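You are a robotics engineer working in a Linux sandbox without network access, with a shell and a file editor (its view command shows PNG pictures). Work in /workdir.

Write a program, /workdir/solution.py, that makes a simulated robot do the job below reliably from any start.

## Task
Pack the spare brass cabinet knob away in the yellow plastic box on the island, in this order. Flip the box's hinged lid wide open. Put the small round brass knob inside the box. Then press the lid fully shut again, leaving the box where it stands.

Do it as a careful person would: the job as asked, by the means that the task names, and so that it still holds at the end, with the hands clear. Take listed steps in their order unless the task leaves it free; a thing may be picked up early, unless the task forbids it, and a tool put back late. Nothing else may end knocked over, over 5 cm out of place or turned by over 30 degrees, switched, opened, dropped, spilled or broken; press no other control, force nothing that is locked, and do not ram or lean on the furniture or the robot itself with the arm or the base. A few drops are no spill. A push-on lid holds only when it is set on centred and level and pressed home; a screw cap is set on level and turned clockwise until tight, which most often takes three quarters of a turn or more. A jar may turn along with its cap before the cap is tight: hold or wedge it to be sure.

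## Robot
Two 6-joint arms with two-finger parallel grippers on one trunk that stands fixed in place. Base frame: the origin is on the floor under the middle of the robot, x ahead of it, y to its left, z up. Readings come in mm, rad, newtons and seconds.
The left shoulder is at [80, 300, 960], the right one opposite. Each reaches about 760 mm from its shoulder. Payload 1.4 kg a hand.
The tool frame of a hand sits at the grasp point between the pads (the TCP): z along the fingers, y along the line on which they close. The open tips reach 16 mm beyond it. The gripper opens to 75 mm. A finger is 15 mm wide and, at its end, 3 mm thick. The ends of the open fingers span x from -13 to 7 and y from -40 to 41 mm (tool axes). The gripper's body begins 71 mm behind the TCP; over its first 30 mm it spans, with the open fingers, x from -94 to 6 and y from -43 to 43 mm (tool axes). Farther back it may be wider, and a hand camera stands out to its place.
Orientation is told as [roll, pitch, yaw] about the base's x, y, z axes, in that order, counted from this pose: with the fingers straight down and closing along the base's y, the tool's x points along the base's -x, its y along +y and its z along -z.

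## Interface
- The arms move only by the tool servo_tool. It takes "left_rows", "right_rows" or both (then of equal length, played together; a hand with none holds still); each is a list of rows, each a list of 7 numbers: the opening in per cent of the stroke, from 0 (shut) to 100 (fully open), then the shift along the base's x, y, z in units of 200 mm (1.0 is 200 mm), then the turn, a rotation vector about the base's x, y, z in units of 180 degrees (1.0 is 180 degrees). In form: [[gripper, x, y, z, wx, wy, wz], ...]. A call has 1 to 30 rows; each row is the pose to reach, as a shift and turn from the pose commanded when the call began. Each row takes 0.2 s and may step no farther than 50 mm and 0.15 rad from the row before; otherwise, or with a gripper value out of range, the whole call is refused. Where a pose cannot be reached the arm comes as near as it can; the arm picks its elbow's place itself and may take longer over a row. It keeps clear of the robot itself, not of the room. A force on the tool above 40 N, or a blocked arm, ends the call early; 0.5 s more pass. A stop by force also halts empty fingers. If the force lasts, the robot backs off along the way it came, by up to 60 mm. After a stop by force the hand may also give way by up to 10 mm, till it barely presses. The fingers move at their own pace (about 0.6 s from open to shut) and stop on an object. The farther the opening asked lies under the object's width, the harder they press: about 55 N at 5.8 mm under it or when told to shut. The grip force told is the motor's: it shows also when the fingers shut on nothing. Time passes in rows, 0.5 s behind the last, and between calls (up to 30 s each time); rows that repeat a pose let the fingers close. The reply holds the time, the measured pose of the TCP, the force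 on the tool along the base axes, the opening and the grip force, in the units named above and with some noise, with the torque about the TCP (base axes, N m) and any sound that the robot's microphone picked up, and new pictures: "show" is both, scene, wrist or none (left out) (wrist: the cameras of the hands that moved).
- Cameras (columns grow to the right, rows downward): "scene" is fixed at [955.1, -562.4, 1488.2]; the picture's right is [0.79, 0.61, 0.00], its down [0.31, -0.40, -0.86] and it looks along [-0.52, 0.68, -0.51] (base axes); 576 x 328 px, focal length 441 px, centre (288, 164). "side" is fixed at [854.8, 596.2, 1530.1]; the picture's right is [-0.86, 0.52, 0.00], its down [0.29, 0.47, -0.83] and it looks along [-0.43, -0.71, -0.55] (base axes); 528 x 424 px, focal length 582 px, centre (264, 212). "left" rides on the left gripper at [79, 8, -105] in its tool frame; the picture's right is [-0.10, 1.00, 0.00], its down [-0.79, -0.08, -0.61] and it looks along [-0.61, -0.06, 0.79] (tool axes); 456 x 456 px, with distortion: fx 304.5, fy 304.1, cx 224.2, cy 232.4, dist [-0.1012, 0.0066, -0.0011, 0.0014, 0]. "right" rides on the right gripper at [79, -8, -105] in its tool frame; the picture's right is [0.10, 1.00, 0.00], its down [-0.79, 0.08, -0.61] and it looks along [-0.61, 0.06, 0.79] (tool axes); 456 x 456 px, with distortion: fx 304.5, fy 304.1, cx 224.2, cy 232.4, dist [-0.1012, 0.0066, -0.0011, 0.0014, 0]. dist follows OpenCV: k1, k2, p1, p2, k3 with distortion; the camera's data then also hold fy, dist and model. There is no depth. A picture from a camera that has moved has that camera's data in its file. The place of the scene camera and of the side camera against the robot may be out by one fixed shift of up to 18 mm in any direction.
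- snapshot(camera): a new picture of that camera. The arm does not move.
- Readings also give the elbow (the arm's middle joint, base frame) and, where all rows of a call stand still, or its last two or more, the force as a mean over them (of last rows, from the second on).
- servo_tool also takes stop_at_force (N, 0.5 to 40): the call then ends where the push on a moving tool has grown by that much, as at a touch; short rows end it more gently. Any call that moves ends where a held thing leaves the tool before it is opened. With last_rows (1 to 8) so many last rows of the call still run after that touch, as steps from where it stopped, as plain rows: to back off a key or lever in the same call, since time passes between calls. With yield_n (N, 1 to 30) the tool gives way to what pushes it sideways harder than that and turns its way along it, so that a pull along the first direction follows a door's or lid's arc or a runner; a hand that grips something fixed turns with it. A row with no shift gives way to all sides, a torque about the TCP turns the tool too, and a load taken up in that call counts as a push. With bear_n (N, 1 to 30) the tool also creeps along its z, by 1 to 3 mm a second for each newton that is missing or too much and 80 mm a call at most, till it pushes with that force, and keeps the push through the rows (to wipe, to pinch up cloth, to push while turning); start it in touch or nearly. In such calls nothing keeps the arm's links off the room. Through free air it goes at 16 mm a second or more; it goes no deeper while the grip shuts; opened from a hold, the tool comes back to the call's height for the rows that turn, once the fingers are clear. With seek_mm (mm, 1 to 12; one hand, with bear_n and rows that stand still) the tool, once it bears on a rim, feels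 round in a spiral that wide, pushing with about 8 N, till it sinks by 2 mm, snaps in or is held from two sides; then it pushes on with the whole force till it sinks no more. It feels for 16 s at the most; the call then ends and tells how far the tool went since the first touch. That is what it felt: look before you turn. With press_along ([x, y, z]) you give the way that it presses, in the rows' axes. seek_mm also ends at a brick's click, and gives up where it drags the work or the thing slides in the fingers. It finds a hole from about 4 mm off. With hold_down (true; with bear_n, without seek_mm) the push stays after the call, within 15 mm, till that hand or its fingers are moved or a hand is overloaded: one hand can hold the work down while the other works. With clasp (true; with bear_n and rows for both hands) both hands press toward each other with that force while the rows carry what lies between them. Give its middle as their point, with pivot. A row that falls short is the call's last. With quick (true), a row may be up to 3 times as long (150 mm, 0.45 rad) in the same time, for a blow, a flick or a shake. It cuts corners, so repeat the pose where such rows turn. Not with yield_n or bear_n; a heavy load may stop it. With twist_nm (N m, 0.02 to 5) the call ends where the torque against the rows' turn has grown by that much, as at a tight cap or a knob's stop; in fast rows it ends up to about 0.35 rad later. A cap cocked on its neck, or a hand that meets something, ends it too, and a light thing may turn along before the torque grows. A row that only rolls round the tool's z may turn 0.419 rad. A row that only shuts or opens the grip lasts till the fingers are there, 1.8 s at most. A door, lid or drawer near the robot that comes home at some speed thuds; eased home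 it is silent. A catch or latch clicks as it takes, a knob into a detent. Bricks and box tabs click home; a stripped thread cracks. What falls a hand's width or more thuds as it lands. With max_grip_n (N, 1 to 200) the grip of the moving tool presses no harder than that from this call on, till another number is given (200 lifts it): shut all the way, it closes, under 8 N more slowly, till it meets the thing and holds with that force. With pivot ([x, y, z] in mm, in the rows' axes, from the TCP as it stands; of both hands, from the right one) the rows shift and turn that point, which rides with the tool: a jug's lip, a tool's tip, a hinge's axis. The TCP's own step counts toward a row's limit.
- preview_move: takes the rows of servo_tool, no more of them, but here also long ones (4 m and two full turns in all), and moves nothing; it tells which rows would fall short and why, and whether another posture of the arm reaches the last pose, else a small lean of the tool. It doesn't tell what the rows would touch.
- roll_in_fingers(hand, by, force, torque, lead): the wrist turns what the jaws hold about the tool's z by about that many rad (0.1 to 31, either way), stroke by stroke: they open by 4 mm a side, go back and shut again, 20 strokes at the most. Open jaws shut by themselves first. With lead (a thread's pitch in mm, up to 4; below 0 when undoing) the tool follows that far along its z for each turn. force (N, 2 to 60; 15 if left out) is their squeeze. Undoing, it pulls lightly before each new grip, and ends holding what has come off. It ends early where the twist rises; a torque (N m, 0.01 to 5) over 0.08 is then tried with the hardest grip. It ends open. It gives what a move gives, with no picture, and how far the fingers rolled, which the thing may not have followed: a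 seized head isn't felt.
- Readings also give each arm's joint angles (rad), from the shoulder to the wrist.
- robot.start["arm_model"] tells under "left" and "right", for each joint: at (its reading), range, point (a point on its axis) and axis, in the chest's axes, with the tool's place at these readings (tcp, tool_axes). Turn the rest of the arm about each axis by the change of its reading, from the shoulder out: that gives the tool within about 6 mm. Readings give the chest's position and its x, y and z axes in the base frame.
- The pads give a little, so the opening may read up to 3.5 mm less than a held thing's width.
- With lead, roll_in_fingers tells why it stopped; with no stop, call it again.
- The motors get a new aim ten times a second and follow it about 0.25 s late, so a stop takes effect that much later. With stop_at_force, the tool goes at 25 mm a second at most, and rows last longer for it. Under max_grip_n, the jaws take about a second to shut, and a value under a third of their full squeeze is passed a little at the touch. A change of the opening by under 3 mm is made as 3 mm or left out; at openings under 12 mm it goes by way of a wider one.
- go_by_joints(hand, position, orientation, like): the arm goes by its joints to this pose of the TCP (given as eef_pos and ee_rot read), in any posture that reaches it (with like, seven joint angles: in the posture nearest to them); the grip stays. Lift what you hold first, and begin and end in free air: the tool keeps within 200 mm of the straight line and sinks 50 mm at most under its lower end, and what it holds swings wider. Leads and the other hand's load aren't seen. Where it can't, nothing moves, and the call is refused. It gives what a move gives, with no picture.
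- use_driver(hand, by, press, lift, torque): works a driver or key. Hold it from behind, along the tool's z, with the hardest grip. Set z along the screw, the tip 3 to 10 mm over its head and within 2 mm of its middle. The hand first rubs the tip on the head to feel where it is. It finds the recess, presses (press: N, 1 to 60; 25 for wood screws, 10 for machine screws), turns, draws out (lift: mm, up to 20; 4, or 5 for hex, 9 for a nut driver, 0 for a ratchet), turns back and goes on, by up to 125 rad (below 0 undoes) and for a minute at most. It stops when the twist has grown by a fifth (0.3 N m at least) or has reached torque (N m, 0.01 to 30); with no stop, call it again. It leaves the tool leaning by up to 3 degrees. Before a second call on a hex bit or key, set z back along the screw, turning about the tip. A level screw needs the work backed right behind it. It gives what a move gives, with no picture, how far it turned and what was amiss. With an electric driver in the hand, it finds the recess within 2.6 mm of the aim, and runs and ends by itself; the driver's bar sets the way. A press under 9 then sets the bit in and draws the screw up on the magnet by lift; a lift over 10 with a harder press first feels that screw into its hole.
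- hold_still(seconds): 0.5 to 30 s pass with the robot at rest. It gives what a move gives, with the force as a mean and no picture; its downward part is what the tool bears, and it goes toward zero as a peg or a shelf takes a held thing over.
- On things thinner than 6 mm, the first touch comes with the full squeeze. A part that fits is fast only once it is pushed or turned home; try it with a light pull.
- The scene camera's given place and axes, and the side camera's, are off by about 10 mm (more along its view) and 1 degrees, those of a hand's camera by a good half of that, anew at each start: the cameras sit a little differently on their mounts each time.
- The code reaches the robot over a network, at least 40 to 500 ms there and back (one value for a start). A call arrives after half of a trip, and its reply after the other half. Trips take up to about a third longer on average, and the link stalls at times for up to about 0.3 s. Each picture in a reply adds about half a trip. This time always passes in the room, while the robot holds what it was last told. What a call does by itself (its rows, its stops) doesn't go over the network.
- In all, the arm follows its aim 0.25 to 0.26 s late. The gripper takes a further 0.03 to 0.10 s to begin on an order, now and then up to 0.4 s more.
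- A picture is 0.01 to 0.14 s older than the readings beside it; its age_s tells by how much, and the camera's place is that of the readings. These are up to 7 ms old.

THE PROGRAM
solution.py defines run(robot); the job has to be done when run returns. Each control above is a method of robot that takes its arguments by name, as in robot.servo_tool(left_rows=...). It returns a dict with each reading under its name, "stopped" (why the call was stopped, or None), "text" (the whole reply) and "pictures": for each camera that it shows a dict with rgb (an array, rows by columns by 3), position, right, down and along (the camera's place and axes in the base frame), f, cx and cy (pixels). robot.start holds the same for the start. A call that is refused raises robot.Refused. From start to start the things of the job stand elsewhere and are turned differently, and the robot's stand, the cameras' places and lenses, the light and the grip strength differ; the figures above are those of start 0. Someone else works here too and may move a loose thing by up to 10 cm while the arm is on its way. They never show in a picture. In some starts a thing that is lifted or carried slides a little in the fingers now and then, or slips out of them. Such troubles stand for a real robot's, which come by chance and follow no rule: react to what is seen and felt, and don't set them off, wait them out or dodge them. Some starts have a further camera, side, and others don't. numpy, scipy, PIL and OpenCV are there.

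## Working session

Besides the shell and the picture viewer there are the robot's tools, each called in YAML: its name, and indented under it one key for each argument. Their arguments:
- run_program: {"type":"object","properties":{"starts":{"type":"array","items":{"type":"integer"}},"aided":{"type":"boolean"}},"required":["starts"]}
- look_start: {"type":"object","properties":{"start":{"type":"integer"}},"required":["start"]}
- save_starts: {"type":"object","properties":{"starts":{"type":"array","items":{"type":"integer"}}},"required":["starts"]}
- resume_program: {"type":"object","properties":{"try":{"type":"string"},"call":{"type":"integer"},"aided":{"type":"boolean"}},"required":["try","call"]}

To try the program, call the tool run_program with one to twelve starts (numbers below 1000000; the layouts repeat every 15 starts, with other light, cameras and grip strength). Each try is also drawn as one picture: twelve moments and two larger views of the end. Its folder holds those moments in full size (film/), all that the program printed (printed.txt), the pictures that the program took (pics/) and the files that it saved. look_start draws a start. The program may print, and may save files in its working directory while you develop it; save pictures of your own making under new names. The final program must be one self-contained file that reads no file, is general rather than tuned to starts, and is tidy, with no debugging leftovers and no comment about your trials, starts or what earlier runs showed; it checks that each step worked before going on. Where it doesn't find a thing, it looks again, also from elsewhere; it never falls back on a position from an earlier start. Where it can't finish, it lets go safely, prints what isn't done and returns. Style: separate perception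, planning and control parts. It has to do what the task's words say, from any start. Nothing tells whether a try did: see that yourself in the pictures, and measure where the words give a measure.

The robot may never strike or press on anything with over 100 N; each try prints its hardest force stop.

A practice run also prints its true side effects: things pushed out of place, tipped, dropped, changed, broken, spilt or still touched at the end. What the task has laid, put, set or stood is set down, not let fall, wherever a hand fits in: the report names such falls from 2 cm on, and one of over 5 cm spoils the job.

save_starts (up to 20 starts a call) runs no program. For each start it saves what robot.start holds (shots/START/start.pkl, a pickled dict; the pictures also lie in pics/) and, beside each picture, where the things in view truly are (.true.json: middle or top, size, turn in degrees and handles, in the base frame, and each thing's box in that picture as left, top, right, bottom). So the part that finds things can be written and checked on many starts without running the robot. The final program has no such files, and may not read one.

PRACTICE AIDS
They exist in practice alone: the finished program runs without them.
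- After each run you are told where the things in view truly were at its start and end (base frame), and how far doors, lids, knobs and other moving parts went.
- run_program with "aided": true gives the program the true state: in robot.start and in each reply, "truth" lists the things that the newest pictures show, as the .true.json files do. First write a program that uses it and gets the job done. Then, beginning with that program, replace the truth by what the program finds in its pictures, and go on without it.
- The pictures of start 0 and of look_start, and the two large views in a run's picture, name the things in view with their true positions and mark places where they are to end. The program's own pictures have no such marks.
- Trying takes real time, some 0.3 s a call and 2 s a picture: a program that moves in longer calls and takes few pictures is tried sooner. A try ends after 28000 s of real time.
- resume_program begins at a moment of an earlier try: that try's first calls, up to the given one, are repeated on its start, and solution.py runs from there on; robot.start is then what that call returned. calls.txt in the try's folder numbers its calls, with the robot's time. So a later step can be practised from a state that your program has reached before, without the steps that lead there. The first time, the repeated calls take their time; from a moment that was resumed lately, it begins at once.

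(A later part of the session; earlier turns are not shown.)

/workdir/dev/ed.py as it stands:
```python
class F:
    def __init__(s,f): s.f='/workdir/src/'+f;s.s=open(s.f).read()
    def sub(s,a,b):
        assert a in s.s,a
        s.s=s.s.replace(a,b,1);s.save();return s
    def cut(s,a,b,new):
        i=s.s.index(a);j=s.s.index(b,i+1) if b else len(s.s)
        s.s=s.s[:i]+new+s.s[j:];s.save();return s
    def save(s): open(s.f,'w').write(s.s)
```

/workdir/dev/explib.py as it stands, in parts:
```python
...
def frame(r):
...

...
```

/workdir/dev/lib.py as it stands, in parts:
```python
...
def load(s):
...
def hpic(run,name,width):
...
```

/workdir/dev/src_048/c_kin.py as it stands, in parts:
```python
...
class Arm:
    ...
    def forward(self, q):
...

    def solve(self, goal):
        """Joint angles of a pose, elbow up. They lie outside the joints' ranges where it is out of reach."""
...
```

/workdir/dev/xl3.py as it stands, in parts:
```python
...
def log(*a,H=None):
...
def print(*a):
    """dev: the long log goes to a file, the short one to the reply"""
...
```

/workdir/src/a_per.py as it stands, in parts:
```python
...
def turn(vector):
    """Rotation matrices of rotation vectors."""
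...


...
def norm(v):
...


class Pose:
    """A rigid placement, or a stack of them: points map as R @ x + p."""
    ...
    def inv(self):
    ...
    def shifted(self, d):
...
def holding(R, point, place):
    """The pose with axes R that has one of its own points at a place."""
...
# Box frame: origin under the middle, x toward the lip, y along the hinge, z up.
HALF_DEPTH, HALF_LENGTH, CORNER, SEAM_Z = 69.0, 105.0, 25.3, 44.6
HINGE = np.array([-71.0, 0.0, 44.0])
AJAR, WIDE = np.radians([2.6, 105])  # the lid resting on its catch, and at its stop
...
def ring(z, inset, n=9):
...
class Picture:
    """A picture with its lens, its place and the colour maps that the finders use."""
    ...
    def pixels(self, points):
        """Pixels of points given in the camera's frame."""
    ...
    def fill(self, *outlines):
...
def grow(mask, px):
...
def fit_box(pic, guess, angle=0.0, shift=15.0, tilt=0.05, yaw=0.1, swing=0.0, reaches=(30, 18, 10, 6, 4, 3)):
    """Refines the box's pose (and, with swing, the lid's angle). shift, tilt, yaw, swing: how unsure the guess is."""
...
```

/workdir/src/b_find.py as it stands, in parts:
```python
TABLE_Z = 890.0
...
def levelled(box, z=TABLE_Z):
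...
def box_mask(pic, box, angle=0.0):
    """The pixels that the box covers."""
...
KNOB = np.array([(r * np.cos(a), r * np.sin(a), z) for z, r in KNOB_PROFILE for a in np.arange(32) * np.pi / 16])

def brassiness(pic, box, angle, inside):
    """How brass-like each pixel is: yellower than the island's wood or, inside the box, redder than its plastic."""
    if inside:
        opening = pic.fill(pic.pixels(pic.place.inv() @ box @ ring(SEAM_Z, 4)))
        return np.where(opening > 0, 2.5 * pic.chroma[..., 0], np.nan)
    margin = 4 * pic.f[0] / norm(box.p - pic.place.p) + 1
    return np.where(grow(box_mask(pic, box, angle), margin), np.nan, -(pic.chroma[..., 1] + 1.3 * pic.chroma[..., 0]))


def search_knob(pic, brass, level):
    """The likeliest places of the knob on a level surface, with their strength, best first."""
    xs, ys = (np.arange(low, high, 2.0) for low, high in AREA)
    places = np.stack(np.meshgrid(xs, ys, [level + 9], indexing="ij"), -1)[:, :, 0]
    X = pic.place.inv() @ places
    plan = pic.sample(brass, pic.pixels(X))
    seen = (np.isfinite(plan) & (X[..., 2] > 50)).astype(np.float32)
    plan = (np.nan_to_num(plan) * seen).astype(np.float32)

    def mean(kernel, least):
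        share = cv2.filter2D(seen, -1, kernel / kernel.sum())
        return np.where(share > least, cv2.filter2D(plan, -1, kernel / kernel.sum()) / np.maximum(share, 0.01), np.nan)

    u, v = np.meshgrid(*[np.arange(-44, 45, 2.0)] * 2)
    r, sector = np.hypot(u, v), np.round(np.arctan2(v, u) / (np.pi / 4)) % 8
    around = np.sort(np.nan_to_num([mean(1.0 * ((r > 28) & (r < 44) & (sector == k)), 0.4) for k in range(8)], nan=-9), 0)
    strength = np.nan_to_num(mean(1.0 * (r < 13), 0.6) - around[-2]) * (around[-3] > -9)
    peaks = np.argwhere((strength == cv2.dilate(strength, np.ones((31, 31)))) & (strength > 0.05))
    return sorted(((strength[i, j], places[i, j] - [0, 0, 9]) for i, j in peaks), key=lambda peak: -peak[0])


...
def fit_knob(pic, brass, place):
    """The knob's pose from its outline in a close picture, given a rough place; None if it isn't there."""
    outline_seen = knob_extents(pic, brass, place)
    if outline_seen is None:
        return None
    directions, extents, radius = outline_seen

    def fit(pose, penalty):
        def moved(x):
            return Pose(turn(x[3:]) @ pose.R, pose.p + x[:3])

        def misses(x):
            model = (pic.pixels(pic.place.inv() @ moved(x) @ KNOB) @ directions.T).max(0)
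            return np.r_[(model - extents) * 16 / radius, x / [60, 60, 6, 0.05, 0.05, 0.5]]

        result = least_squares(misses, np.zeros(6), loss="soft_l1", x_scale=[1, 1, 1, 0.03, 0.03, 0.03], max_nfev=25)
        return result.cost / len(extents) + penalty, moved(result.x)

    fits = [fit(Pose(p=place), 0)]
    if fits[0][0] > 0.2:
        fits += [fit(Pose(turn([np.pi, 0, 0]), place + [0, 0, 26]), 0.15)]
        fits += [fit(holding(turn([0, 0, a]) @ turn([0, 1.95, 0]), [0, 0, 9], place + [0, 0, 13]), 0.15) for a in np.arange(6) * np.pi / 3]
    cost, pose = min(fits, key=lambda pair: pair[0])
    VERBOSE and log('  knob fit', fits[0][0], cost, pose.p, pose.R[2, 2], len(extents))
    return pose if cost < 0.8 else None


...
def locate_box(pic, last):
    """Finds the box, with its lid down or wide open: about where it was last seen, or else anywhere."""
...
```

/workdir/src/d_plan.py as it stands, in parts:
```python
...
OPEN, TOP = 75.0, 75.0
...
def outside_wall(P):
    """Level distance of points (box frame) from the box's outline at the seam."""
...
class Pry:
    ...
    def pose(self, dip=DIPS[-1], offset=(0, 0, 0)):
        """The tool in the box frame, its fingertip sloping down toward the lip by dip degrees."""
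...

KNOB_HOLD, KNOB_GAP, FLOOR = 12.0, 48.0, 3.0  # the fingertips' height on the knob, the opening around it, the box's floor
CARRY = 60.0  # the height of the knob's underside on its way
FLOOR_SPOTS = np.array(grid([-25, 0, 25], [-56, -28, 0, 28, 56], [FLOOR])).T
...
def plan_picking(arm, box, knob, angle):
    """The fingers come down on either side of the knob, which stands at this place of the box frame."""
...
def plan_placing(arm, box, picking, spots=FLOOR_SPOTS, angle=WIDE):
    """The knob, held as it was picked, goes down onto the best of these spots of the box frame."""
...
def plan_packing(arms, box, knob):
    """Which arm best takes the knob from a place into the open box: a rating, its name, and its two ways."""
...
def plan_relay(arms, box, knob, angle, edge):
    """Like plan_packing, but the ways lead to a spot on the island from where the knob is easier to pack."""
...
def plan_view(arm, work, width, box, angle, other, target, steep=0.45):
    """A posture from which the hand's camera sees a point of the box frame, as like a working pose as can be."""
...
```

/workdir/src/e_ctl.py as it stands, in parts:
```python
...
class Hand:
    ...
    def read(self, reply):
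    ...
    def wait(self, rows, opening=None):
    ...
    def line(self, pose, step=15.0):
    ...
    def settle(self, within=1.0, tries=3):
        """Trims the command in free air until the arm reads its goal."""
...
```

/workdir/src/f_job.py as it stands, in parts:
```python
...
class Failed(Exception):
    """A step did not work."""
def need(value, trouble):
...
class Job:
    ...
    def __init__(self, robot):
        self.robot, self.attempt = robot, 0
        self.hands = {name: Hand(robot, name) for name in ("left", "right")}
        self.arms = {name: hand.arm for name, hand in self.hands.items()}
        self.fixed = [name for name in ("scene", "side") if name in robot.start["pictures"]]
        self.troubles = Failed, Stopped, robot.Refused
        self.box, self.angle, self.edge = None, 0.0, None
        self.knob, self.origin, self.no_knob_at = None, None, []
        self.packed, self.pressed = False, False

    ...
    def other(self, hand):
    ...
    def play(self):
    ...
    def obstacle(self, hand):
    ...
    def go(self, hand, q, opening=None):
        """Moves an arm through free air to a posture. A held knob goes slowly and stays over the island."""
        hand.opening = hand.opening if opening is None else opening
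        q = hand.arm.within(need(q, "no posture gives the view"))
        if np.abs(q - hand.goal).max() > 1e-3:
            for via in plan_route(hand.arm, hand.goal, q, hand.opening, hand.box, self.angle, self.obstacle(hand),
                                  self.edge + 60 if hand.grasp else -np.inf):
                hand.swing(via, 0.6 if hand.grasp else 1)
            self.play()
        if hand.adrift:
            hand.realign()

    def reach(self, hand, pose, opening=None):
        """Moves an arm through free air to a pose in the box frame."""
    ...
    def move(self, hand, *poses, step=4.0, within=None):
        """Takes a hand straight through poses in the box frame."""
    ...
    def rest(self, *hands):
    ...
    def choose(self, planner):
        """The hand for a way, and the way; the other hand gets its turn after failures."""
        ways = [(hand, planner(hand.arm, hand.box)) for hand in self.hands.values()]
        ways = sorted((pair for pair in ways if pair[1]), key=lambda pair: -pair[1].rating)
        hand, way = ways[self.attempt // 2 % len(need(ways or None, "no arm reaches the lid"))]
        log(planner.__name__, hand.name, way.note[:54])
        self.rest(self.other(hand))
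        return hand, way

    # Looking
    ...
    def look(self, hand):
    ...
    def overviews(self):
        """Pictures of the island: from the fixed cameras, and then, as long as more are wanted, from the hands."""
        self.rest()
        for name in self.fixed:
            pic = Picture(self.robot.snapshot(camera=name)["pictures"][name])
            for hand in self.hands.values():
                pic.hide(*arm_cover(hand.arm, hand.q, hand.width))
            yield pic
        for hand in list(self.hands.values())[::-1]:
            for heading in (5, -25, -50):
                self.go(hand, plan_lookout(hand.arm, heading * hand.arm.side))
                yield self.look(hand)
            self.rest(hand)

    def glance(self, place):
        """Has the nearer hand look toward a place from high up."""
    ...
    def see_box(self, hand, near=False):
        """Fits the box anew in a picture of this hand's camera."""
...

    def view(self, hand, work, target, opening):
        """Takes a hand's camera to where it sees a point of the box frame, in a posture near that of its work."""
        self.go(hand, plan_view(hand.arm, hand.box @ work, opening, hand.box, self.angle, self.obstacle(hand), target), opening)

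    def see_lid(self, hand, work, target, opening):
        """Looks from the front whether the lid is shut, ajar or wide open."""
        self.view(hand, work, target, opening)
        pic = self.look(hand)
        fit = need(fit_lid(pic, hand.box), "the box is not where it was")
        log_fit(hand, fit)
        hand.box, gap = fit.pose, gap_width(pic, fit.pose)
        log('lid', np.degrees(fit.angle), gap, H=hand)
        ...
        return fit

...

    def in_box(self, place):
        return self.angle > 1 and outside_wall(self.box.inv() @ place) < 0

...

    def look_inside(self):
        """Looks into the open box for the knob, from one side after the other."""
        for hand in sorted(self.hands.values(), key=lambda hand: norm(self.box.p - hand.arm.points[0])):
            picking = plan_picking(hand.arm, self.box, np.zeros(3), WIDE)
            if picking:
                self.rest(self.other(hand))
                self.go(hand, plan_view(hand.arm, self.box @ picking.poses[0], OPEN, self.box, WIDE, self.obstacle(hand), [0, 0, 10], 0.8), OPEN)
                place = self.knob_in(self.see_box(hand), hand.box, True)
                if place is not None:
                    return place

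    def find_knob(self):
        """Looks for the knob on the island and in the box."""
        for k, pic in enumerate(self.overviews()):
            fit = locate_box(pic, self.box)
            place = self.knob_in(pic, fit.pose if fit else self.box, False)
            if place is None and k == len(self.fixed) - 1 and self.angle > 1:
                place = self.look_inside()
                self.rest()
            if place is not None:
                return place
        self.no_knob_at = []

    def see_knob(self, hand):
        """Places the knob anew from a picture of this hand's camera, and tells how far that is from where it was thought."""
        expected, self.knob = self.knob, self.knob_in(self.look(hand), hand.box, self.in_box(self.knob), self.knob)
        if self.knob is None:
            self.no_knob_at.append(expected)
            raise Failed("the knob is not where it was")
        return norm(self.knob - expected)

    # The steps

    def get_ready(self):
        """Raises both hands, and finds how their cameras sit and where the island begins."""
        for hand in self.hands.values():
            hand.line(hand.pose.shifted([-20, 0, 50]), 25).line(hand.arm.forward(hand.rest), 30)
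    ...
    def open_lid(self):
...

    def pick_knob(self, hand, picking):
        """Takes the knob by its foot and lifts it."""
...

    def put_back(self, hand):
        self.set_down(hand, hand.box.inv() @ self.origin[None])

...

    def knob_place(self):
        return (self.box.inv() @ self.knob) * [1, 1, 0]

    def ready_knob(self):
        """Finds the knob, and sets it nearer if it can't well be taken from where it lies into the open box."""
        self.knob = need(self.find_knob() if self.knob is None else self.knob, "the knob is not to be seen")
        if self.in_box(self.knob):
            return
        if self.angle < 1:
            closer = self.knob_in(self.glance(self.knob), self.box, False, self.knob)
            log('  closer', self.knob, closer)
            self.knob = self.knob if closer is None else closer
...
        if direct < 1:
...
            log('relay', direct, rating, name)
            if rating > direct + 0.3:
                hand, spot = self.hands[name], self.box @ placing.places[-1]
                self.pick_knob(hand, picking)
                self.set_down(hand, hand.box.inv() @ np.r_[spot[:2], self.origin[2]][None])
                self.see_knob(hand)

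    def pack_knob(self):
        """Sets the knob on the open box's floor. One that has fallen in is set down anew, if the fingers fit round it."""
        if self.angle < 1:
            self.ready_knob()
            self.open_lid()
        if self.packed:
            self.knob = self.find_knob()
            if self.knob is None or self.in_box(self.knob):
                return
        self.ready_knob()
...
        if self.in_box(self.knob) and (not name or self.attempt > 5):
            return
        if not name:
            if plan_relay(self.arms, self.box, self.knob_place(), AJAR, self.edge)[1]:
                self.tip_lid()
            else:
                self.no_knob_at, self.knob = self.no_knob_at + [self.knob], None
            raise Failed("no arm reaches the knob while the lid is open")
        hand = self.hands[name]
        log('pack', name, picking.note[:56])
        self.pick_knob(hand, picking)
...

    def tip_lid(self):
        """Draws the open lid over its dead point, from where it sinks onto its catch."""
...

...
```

View /workdir/dev/m.png

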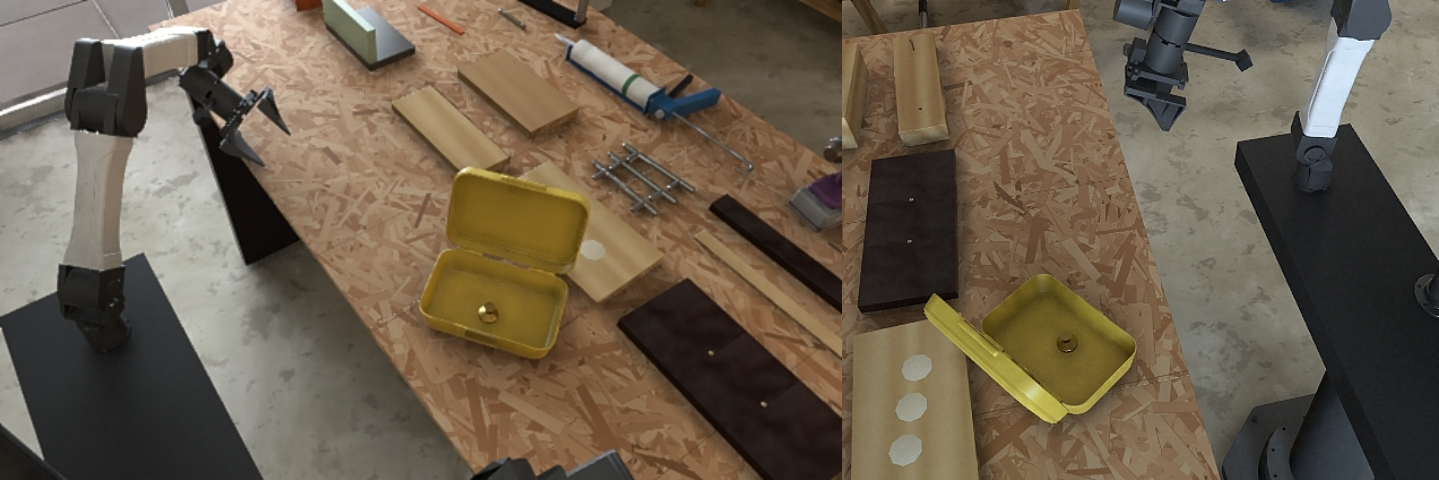

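```bash
cd /workdir; cat > dev/p11.py <<'E'
exec(open('dev/lib.py').read())
VERBOSE=0
def last_in(run,n):
    return n
CASES=[('049_start20',5,'200_right',35,(42,-29,-22)),('049_start20',5,'202_right',75,(42,-29,-22)),('049_start20',5,'216_right',75,(42,-29,-22)),('048_start1',1,'085_right',35,(0,0,0)),('048_start1',1,'092_left',75,(0,0,0))]
for run,lay in (('049_start17',2),('049_start22',7),('049_start25',10),('049_start26',11),('047_start6',6),('047_start8',8),('048_start0',0),('048_start3',3),('048_start4',4)):
    snaps=[l.split() for l in open(f'runs/{run}/calls.txt') if 'snapshot' in l]
    pics=[f.split('/')[-1][:-4] for f in sorted(glob.glob(f'runs/{run}/pics/*.png'))][4:]
    t=[float(l.split()[2]) for l in open(f'runs/{run}/printed.txt') if l.startswith('== pack_knob')][0]
    CASES.append((run,lay,[p for s,p in zip(snaps,pics) if float(s[1])<=t+0.3][-1],35,(0,0,0)))
D=[]
for run,lay,name,w,sh in CASES:
    d,B,T=load(lay);B=Pose(turn([0,0,np.radians(sh[2])])@B.R,B.p+[sh[0],sh[1],0]);pic=hpic('runs/'+run,name,w)
    F=fit_box(pic,B,WIDE);D.append((run+name,pic,F.pose if F else B,F and F.support))
pickle.dump([(n,p.__dict__|dict(place=(p.place.R,p.place.p)),(b.R,b.p),s) for n,p,b,s in D],open('dev/inbox.pkl','wb'))
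E
python3 dev/p11.py; cat > dev/p12.py <<'E'
exec(open('dev/lib.py').read())
VERBOSE=0;ims=[]
for n,pd,b,s in pickle.load(open('dev/inbox.pkl','rb')):
    pic=Picture.__new__(Picture);pic.__dict__.update(pd);pic.place=Pose(*pd['place']);box=Pose(*b)
    brass=brassiness(pic,box,WIDE,True);pk=search_knob(pic,brass,box.p[2]+3)
    K=fit_knob(pic,brass,pk[0][1]) if pk else None
    print(n[4:],'%.2f'%s,[round(float(a),2) for a,p in pk[:2]],K and ((box.inv()@K.p).round(),round(K.R[2,2],1)))
    c=pic.pixels(pic.place.inv()@((pk[0][1] if pk else box.p)+[0,0,10])).astype(int)
    row=[]
    for im in (pic.rgb[...,::-1].copy(),cv2.cvtColor(np.clip((np.nan_to_num(brass,nan=-9)-np.nanmedian(brass))*300+100,0,255).astype(np.uint8),cv2.COLOR_GRAY2BGR)):
        if K and len(row):
            for p in pic.pixels(pic.place.inv()@K@KNOB): cv2.circle(im,tuple(p.round().astype(int)),0,(0,0,255))
        im=np.pad(im,((60,60),(60,60),(0,0)));row.append(im[c[1]:c[1]+120,c[0]:c[0]+120])
    ims.append(np.vstack(row))
cv2.imwrite('dev/m.png',np.hstack(ims))
E
python3 dev/p12.py
```

```text
start20200_right 0.88 [0.31, 0.11] None
start20202_right 0.91 [0.26] None
start20216_right 0.74 [0.3, 0.1] None
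start1085_right 0.92 [0.24, 0.05] (array([-4., 29.,  6.]), np.float64(1.0))
start1092_left 0.89 [0.27, 0.09] (array([ 1., 26.,  8.]), np.float64(1.0))
start17096_right 0.88 [0.35] (array([-6., 36.,  5.]), np.float64(1.0))
start22110_left 0.94 [0.37, 0.06] (array([-72.,  -2., -16.]), np.float64(-1.0))
start25084_left 0.75 [0.29, 0.23] None
start26509_right 0.65 [0.58, 0.24] None
start6116_left 0.95 [0.3, 0.17] (array([ 5., -3.,  9.]), np.float64(1.0))
start8105_right 0.63 [0.24, 0.1] (array([ -1., -25.,   8.]), np.float64(1.0))
start0120_left 0.71 [0.32, 0.15] (array([13.,  4.,  7.]), np.float64(1.0))
start3088_right 0.66 [0.26] (array([20., 31.,  7.]), np.float64(1.0))
start4130_right 0.75 [0.21, 0.21] (array([-4.,  2., 10.]), np.float64(-0.4))
```

View /workdir/dev/m.png

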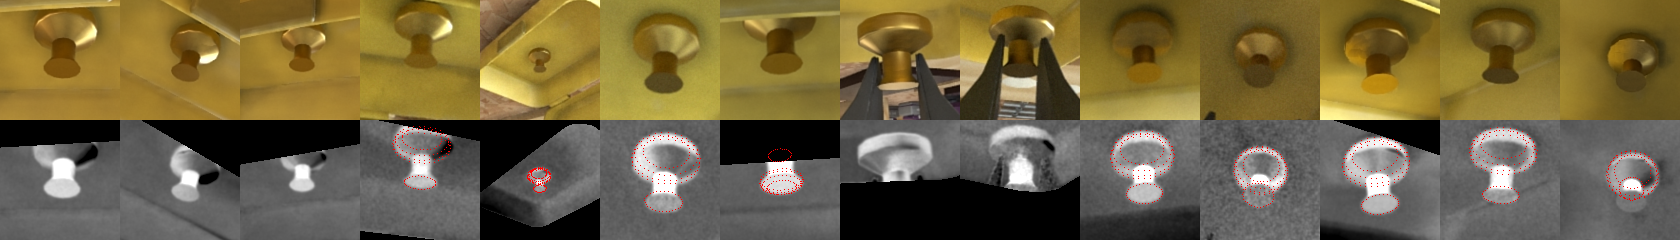

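```bash
cd /workdir; python3 - <<'E'
import sys;sys.path.insert(0,'dev')
from ed import F
F('b_find.py').sub('''        opening = pic.fill(pic.pixels(pic.place.inv() @ box @ ring(SEAM_Z, 4)))
        return np.where(opening > 0, 2.5 * pic.chroma[..., 0], np.nan)
''','''        opening = (pic.fill(pic.pixels(pic.place.inv() @ box @ ring(SEAM_Z, 2.5))) > 0) & (pic.hidden == 0)
        red, blue, _ = np.moveaxis(pic.chroma - (np.median(pic.chroma[opening], 0) if opening.any() else 0), -1, 0)
        return np.where(opening, 2.5 * np.maximum(red, 0) + np.clip(0.6 * blue - 0.15, 0, 0.4), np.nan)
''').sub("or, inside the box, redder than its plastic.","or, inside the box, redder or paler than its plastic.")
E
python3 dev/p12.py
```

```text
start20200_right 0.88 [0.3, 0.11] None
start20202_right 0.91 [0.27] (array([11., -3.,  5.]), np.float64(1.0))
start20216_right 0.74 [0.29, 0.1] None
start1085_right 0.92 [0.23, 0.13] (array([-1., 28.,  7.]), np.float64(1.0))
start1092_left 0.89 [0.24, 0.09] (array([-1., 29.,  5.]), np.float64(1.0))
start17096_right 0.88 [0.34, 0.06] (array([-6., 36.,  5.]), np.float64(1.0))
start22110_left 0.94 [0.36, 0.08] (array([-69.,  -2., -15.]), np.float64(-1.0))
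start25084_left 0.75 [0.23, 0.23] (array([-38., 160.,  25.]), np.float64(-0.4))
start26509_right 0.65 [0.45, 0.21] (array([  67., -167.,    6.]), np.float64(-0.4))
start6116_left 0.95 [0.3, 0.13] (array([ 4., -3.,  8.]), np.float64(1.0))
start8105_right 0.63 [0.24] (array([ -2., -24.,   8.]), np.float64(1.0))
start0120_left 0.71 [0.31, 0.14] (array([11.,  3.,  6.]), np.float64(1.0))
start3088_right 0.66 [0.26, 0.1] (array([20., 31.,  7.]), np.float64(1.0))
start4130_right 0.75 [0.21, 0.19] (array([-4.,  0.,  8.]), np.float64(-0.4))
```

View /workdir/dev/m.png

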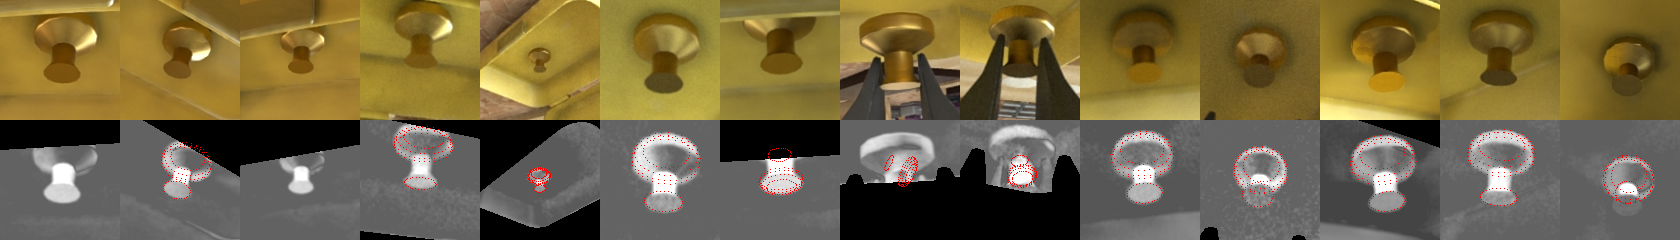

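```bash
cd /workdir; python3 - <<'E'
import sys;sys.path.insert(0,'dev')
from ed import F
F('a_per.py').sub('HALF_DEPTH, HALF_LENGTH, CORNER, SEAM_Z = 69.0, 105.0, 25.3, 44.6','HALF_DEPTH, HALF_LENGTH, CORNER, SEAM_Z, FLOOR = 69.0, 105.0, 25.3, 44.6, 3.0')
F('d_plan.py').sub("KNOB_HOLD, KNOB_GAP, FLOOR = 12.0, 48.0, 3.0  # the fingertips' height on the knob, the opening around it, the box's floor","KNOB_HOLD, KNOB_GAP = 12.0, 48.0  # the fingertips' height on the knob, and their opening around it")
f=F('b_find.py')
f.cut('def brassiness(','def search_knob(','''def brass_on_island(pic, box, angle):
    """How much yellower than wood each pixel beside the box is."""
    margin = 4 * pic.f[0] / norm(box.p - pic.place.p) + 1
    return np.where(grow(box_mask(pic, box, angle), margin), np.nan, -(pic.chroma[..., 1] + 1.3 * pic.chroma[..., 0]))


def brass_in_box(pic, box):
    """How much redder or paler than the plastic each pixel inside the open box is."""
    opening = (pic.fill(pic.pixels(pic.place.inv() @ box @ ring(SEAM_Z, 2.5))) > 0) & (pic.hidden == 0)
    red, blue, _ = np.moveaxis(pic.chroma - (np.median(pic.chroma[opening], 0) if opening.any() else 0), -1, 0)
    return np.where(opening, 2.5 * np.maximum(red, 0) + np.clip(0.6 * blue - 0.15, 0, 0.4), np.nan)


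''')
f.sub('''"""The knob's pose from its outline in a close picture, given a rough place; None if it isn't there."""''','''"""The knob's place from its outline in a close picture; None if it isn't there. A lying knob counts as a lower one."""''')
f.sub('''    return pose if cost < 0.8 else None
''','''    if cost < 0.8:
        return np.r_[(pose @ [0, 0, 7])[:2], (pose @ KNOB)[:, 2].min() - 5 * (abs(pose.R[2, 2]) < 0.8)]


def knob_on_island(pic, box, angle, near=None, ruled_out=()):
    """The knob's place beside the box, or None. It is sought first near a given place."""
    brass = brass_on_island(pic, box, angle)
    peaks = search_knob(pic, brass, TABLE_Z if near is None else near[2])
    log('  peaks', [(round(float(a), 2), p) for a, p in peaks[:2]]) if near is None else None
    if norm(pic.place.p - box.p) > 650:
        places = [place for strength, place in peaks if strength > 0.25]
        return next((place for place in places if all(norm(place - wrong) > 5 for wrong in ruled_out)), None)
    places = [place for strength, place in peaks[:4] if strength > 0.2]
    for place in places if near is None else sorted(places, key=lambda place: norm(place - near)) + [near]:
        found = fit_knob(pic, brass, place)
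        if found is not None:
            return found


def knob_in_box(pic, box):
    """The knob's place on the open box's floor, in the box frame, or None."""
    brass = brass_in_box(pic, box)
    for strength, place in search_knob(pic, brass, box.p[2] + FLOOR)[:1]:
        found = fit_knob(pic, brass, place)
        log('  inside', strength, box.inv() @ place, found if found is None else box.inv() @ found)
        if strength > 0.19:
            place = box.inv() @ (place if found is None or norm(found - place) > 30 else found)
            return np.clip(place, [-46, -82, FLOOR - 5], [46, 82, FLOOR])
''')
f=F('f_job.py')
f.sub("self.knob, self.origin, self.no_knob_at = None, None, []","self.knob, self.inside, self.origin, self.no_knob_at = None, None, None, []")
f.sub("        if hand.adrift:\n","        if hand.adrift or norm(hand.pose.p - hand.arm.forward(hand.goal).p) > 35:\n            log('REALIGN', hand.name, hand.adrift, hand.pose.p - hand.arm.forward(hand.goal).p)\n")
f.cut('    def in_box(self, place):','    # The steps','''    def look_inside(self):
        """Looks steeply into the open box for the knob, with one hand after the other."""
        for hand in sorted(self.hands.values(), key=lambda hand: norm(self.box.p - hand.arm.points[0])):
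            picking = plan_picking(hand.arm, self.box, np.zeros(3), WIDE)
            if picking:
                self.rest(self.other(hand))
                self.view(hand, picking.poses[0], [0, 0, 10], OPEN, steep=0.8)
                place = knob_in_box(self.see_box(hand), hand.box)
                if place is not None:
                    return place

    def find_knob(self):
        """Looks for the knob on the island and in the box, and tells whether it is found."""
        self.knob = self.inside = None
        for k, pic in enumerate(self.overviews()):
            fit = locate_box(pic, self.box)
            self.knob = knob_on_island(pic, fit.pose if fit else self.box, self.angle, ruled_out=self.no_knob_at)
            if self.knob is None and k == len(self.fixed) - 1 and self.angle > 1:
                self.inside = self.look_inside()
            if self.knob is not None or self.inside is not None:
                return True
        self.no_knob_at = []

    def see_knob(self, hand):
        """Places the knob anew from a picture of this hand's camera, and tells how far that is from where it was thought."""
        expected, self.knob = self.knob, knob_on_island(self.look(hand), hand.box, self.angle, self.knob)
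        if self.knob is None:
            self.no_knob_at.append(expected)
            raise Failed("the knob is not where it was")
        return norm(self.knob - expected)

    def knob_place(self):
        """The knob's place in the box frame."""
        return self.inside if self.knob is None else (self.box.inv() @ self.knob) * [1, 1, 0]

''')
f.cut('    def view(self','    def see_lid(','''    def view(self, hand, work, target, opening, steep=0.45):
        """Takes a hand's camera to where it sees a point of the box frame, in a posture near that of its work."""
        self.go(hand, plan_view(hand.arm, hand.box @ work, opening, hand.box, self.angle, self.obstacle(hand), target, steep), opening)

''')
f.sub('''            for heading in (5, -25, -50):
''','''            self.rest(self.other(hand))
            for heading in (5, -25, -50):
''').sub('''                yield self.look(hand)
            self.rest(hand)
''','''                yield self.look(hand)
''')
f.cut('    def pick_knob(self','    def put_back(','''    def come_down(self, hand, way, into_box):
        self.reach(hand, way.poses[0])
        if into_box:
            self.see_box(hand, near=True)
        self.move(hand, *way.poses[:-1], step=7, within=2)
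        self.move(hand, way.poses[-1], step=7)

    def close_in(self, hand, picking):
        """Brings the fingers down round the knob on the island, guided by the hand's camera; gives the way taken."""
        self.view(hand, picking.poses[0], hand.box.inv() @ self.knob, KNOB_GAP)
        self.see_knob(hand)
        for _ in range(3):
            box = levelled(hand.box, self.knob[2])
            picking = need(plan_picking(hand.arm, box, box.inv() @ self.knob, self.angle), "the arm doesn't reach the knob")
            self.go(hand, hand.arm.solve(box @ picking.poses[0]))
            if self.see_knob(hand) < 15:
                break
        for above, within in ((18, 0), (0, 4), (0, 4), (0, 6)):
            hand.line(holding(box.R @ picking.poses[0].R, picking.point, self.knob + [0, 0, above]), 7)
            self.play()
            hand.settle(2)
            shift = self.see_knob(hand)
            miss = hand.pose @ picking.point - self.knob
            log('  at knob', shift, miss, H=hand)
            if shift > 15:
                raise Failed("the knob has moved")
            if norm(miss) < within:
                break
        return picking

    def pick_knob(self, hand, picking):
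        """Takes the knob by its foot and lifts it."""
        self.rest(self.other(hand))
        self.view(hand, picking.poses[0], [-20, 0, 50], KNOB_GAP)
        self.see_box(hand)
        if self.inside is None:
            picking = self.close_in(hand, picking)
        else:
            self.come_down(hand, picking, True)
        self.origin, self.knob, self.inside, self.packed = hand.pose @ picking.point, None, None, False
        hand.wait(5, opening=0)
        self.play()
        log('  grip', hand.width, H=hand)
        if not 8 < hand.width < 36:
            hand.wait(3, opening=KNOB_GAP)
            self.play()
            raise Failed("the fingers missed the knob")
        hand.grasp = picking
        hand.line(hand.arm.forward(hand.goal).shifted([0, 0, CARRY]), 10)
        self.play()

    def set_down(self, hand, spots):
        """Carries the knob to the best of these spots of the box frame and lets go of it there."""
        grasp, into_box = need(hand.grasp, "the knob has slipped out"), outside_wall(spots[0]) < 0
        way = need(plan_placing(hand.arm, hand.box, grasp, spots, self.angle), "the arm doesn't reach the place")
        log('place', way.note[:56])
        self.come_down(hand, way, into_box)
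        log('  down', hand.width, H=hand)
        need(hand.grasp, "the knob has slipped out")
        hand.wait(4, opening=max(hand.width + 14, 35))
        hand.grasp, self.packed, self.knob = None, into_box, None if into_box else hand.box @ way.places[-1]
        self.play()
        self.move(hand, way.poses[0], step=10)

''')
f.cut('    def knob_place(self):\n        return (self.box','    def tip_lid(','''    def ready_knob(self):
        """Finds the knob, and sets it nearer if it can't well be taken from where it lies into the open box."""
        if self.knob is None and self.inside is None:
            need(self.find_knob(), "the knob is not to be seen")
        if self.inside is not None:
            return
        closer = knob_on_island(self.glance(self.knob), self.box, self.angle, self.knob)
        log('  closer', self.knob, closer)
        self.knob = self.knob if closer is None else closer
        direct = plan_packing(self.arms, self.box, self.knob_place())[0]
        if direct < 1:
            rating, name, picking, placing = plan_relay(self.arms, self.box, self.knob_place(), self.angle, self.edge)
            log('relay', direct, rating, name)
            if rating > direct + 0.3:
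                hand, spot = self.hands[name], self.box @ placing.places[-1]
                self.pick_knob(hand, picking)
                self.set_down(hand, hand.box.inv() @ np.r_[spot[:2], self.origin[2]][None])
                self.see_knob(hand)

    def pack_knob(self):
        """Sets the knob on the open box's floor. One that has fallen in is set down anew, if the fingers fit round it."""
        if self.angle < 1:
            self.ready_knob()
            self.open_lid()
        if self.packed and not (self.find_knob() and self.inside is None):
            return
        self.ready_knob()
        _, name, picking, _ = plan_packing(self.arms, self.box, self.knob_place())
        if self.inside is not None and (not name or self.attempt > 5):
            return
        if not name:
            if plan_relay(self.arms, self.box, self.knob_place(), AJAR, self.edge)[1]:
                self.tip_lid()
            else:
                self.no_knob_at, self.knob = self.no_knob_at + [self.knob], None
            raise Failed("no arm reaches the knob while the lid is open")
        hand = self.hands[name]
        log('pack', name, picking.note[:56])
        self.pick_knob(hand, picking)
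        self.set_down(hand, FLOOR_SPOTS)
        if knob_in_box(self.look(hand), hand.box) is None:
            need(self.look_inside(), "the knob is not to be seen in the box")

''')
E
sh dev/mk.sh full; python3 -c "import solution"; python3 -m pyflakes solution.py 2>/dev/null | head
```

```text
(no output)
```

run_program:
  starts: [20,24,26,27,28,29]
  aided: true

```text
start 20: the program ran to its end; ended at 240 s after 101 calls; force stops 0; side effects: none; picture: runs/054_start20/film.png
truly, at the start (base frame, mm): lunch box lid middle [535.0, 6.0, 957.0], turned to -0.0 degrees (shut 0.0, open 105.0); brass cabinet knob middle [534.0, -195.0, 903.0], turned -131.0 degrees; lunch box middle [536.0, 8.0, 911.0], turned -32.0 degrees
truly, at the end (base frame, mm): lunch box lid middle [537.0, 11.0, 957.0], turned to -0.0 degrees (shut 0.0, open 105.0); brass cabinet knob middle [540.0, 14.0, 907.0], turned -120.0 degrees; lunch box middle [538.0, 13.0, 912.0], turned -31.0 degrees; shelf edge with loose banding middle [760.0, 350.0, 899.0], turned 90.0 degrees
truly, parts that move: lunch box lid turns from 0 (shut) to 105 (open) degrees: -0 at the start, -0 to 105 on the way, -0 at the end
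pried 17 2.65  |box -5,-3,0 2d lid 2.5
== open_lid 123.5
== pack_knob 172.2
== shut_lid 240.0
Done: the knob is in the box and the lid is latched.

start 24: the program ran to its end; ended at 241 s after 111 calls; force stops 0; side effects: none; picture: runs/054_start24/film.png
truly, at the start (base frame, mm): lunch box lid middle [529.0, 27.0, 957.0], turned to -0.0 degrees (shut 0.0, open 105.0); brass cabinet knob middle [437.0, -201.0, 903.0], turned 1.0 degrees; lunch box middle [531.0, 29.0, 911.0], turned -53.0 degrees
truly, at the end (base frame, mm): lunch box lid middle [533.0, 32.0, 957.0], turned to -0.0 degrees (shut 0.0, open 105.0); brass cabinet knob middle [539.0, 29.0, 907.0], turned 1.0 degrees; lunch box middle [535.0, 34.0, 912.0], turned -53.0 degrees; shelf edge with loose banding middle [760.0, 350.0, 899.0], turned 90.0 degrees
truly, parts that move: lunch box lid turns from 0 (shut) to 105 (open) degrees: -0 at the start, -0 to 105 on the way, -0 at the end
pried 17 2.38  |box 0,0,0 0d lid 2.3
== open_lid 113.1
== pack_knob 176.0
== shut_lid 241.1
Done: the knob is in the box and the lid is latched.

start 26: the program ran to its end; ended at 662 s after 264 calls; force stops 0; side effects: knob on the floor; knob was dropped, not set down; brass cabinet knob was let fall 109 cm into its place; picture: runs/054_start26/film.png
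truly, at the start (base frame, mm): lunch box lid middle [517.0, -65.0, 957.0], turned to -0.0 degrees (shut 0.0, open 105.0); brass cabinet knob middle [567.0, -279.0, 903.0], turned -124.0 degrees; lunch box middle [516.0, -68.0, 911.0], turned 165.0 degrees; shelf edge with loose banding middle [710.0, 350.0, 899.0], turned 90.0 degrees; undrilled drawer front middle [740.0, -320.0, 899.0], turned 88.0 degrees
truly, at the end (base frame, mm): lunch box lid middle [489.0, -187.0, 1000.0], turned to 105.0 degrees (shut 0.0, open 105.0); lunch box middle [515.0, -79.0, 912.0], turned 167.0 degrees; shelf edge with loose banding middle [710.0, 350.0, 899.0], turned 90.0 degrees; undrilled drawer front middle [740.0, -320.0, 899.0], turned 88.0 degrees
truly, parts that move: lunch box lid turns from 0 (shut) to 105 (open) degrees: -0 at the start, -0 to 105 on the way, 105 at the end
pried 17 4.73  |box 0,-1,0 0d lid 2.4
== open_lid 129.9
pack_knob: the knob has moved
  failed  |box -1,-8,0 0d lid 105.0
pack_knob: stopped in row 15 (right hand): the held thing left the tool; the commanded pose is now the measured one
  failed  |box -1,-11,0 2d knob 210,-123,731 t137 lid 105.0 heard: thud
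REALIGN right True [-0.9  0.7  0.1]
pack_knob: the knob is not to be seen
  failed  |box -1,-11,0 2d lid 105.0
pack_knob: the knob is not to be seen
  failed  |box -1,-11,0 2d lid 105.0
pack_knob: the knob is not to be seen
  failed  |box -1,-11,0 2d lid 105.0
pack_knob: the knob is not to be seen
  failed  |box -1,-11,0 2d lid 105.0
pack_knob: the knob is not to be seen
  failed  |box -1,-11,0 2d lid 105.0
pack_knob: the knob is not to be seen
  failed  |box -1,-11,0 2d lid 105.0
Not done: putting the knob in, shutting the lid

start 27: the program ran to its end; ended at 243 s after 126 calls; force stops 1, the hardest at 40 N; side effects: none; picture: runs/054_start27/film.png
truly, at the start (base frame, mm): lunch box lid middle [519.0, -78.0, 957.0], turned to -0.0 degrees (shut 0.0, open 105.0); brass cabinet knob middle [451.0, -317.0, 903.0], turned 156.0 degrees; lunch box middle [519.0, -75.0, 911.0], turned 9.0 degrees; shelf edge with loose banding middle [710.0, 300.0, 899.0], turned 90.0 degrees; undrilled drawer front middle [740.0, -370.0, 899.0], turned 88.0 degrees
truly, at the end (base frame, mm): lunch box lid middle [513.0, -80.0, 957.0], turned to -0.0 degrees (shut 0.0, open 105.0); brass cabinet knob middle [451.0, -317.0, 903.0], turned 156.0 degrees; lunch box middle [512.0, -78.0, 912.0], turned 36.0 degrees; shelf edge with loose banding middle [710.0, 300.0, 899.0], turned 90.0 degrees; undrilled drawer front middle [740.0, -370.0, 899.0], turned 88.0 degrees
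truly, parts that move: lunch box lid turns from 0 (shut) to 105 (open) degrees: -0 at the start, -0 to -0 on the way, -0 at the end
open_lid: the catch is on the box's other side
  failed  |box 0,0,0 0d knob 451,-317,903 t0 lid -0.0
REALIGN right False [ 36.7  -2.1 -13.2]
pried 17 0.6  |box 4,2,1 5d lid -0.0
REALIGN right False [47.7 -4.3 33.2]
open_lid: stopped in row 3 (right hand): the force on the tool passed its limit at 40 N (the readings are from after the stop); the commanded pose is 
  failed  |box 6,5,1 8d lid -0.0
REALIGN left False [15.9 -8.1 59.5]
REALIGN right True [-4.6 -2.6 11. ]
open_lid: no arm reaches the lid
  failed  |box -7,-3,1 27d lid -0.0
open_lid: no arm reaches the lid
  failed  |box -7,-3,1 27d lid -0.0
open_lid: no arm reaches the lid
  failed  |box -7,-3,1 27d lid -0.0
open_lid: no arm reaches the lid
  failed  |box -7,-3,1 27d lid -0.0
open_lid: no arm reaches the lid
  failed  |box -7,-3,1 27d lid -0.0
open_lid: no arm reaches the lid
  failed  |box -7,-3,1 27d lid -0.0
Not done: opening the lid, putting the knob in, shutting the lid

start 28: the program ran to its end; ended at 282 s after 128 calls; force stops 0; side effects: none; picture: runs/054_start28/film.png
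truly, at the start (base frame, mm): lunch box lid middle [589.0, 83.0, 957.0], turned to -0.0 degrees (shut 0.0, open 105.0); brass cabinet knob middle [652.0, -89.0, 903.0], turned -84.0 degrees; lunch box middle [591.0, 82.0, 911.0], turned -117.0 degrees; shelf edge with loose banding middle [810.0, 350.0, 899.0], turned 90.0 degrees; undrilled drawer front middle [840.0, -320.0, 899.0], turned 88.0 degrees
truly, at the end (base frame, mm): lunch box lid middle [587.0, 85.0, 957.0], turned to -0.0 degrees (shut 0.0, open 105.0); brass cabinet knob middle [581.0, 90.0, 907.0], turned -48.0 degrees; lunch box middle [590.0, 84.0, 912.0], turned -117.0 degrees
truly, parts that move: lunch box lid turns from 0 (shut) to 105 (open) degrees: -0 at the start, -0 to 105 on the way, -0 at the end
relay -inf 1.77 right
pried 17 3.16  |box -3,3,1 0d lid 2.5
== open_lid 167.6
== pack_knob 220.1
== shut_lid 282.3
Done: the knob is in the box and the lid is latched.

start 29: the program ran to its end; ended at 210 s after 81 calls; force stops 0; side effects: none; picture: runs/054_start29/film.png
truly, at the start (base frame, mm): lunch box lid middle [498.0, 218.0, 957.0], turned to -0.0 degrees (shut 0.0, open 105.0); brass cabinet knob middle [486.0, -21.0, 903.0], turned -25.0 degrees; lunch box middle [499.0, 220.0, 911.0], turned -31.0 degrees
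truly, at the end (base frame, mm): lunch box lid middle [505.0, 225.0, 957.0], turned to -0.0 degrees (shut 0.0, open 105.0); brass cabinet knob middle [509.0, 233.0, 907.0], turned 51.0 degrees; lunch box middle [506.0, 227.0, 912.0], turned -29.0 degrees; shelf edge with loose banding middle [760.0, 400.0, 899.0], turned 90.0 degrees
truly, parts that move: lunch box lid turns from 0 (shut) to 105 (open) degrees: -0 at the start, -0 to 105 on the way, -0 at the end
pried 17 2.9  |box 3,2,0 1d lid 2.5
== open_lid 109.9
== pack_knob 154.8
== shut_lid 209.8
Done: the knob is in the box and the lid is latched.
```

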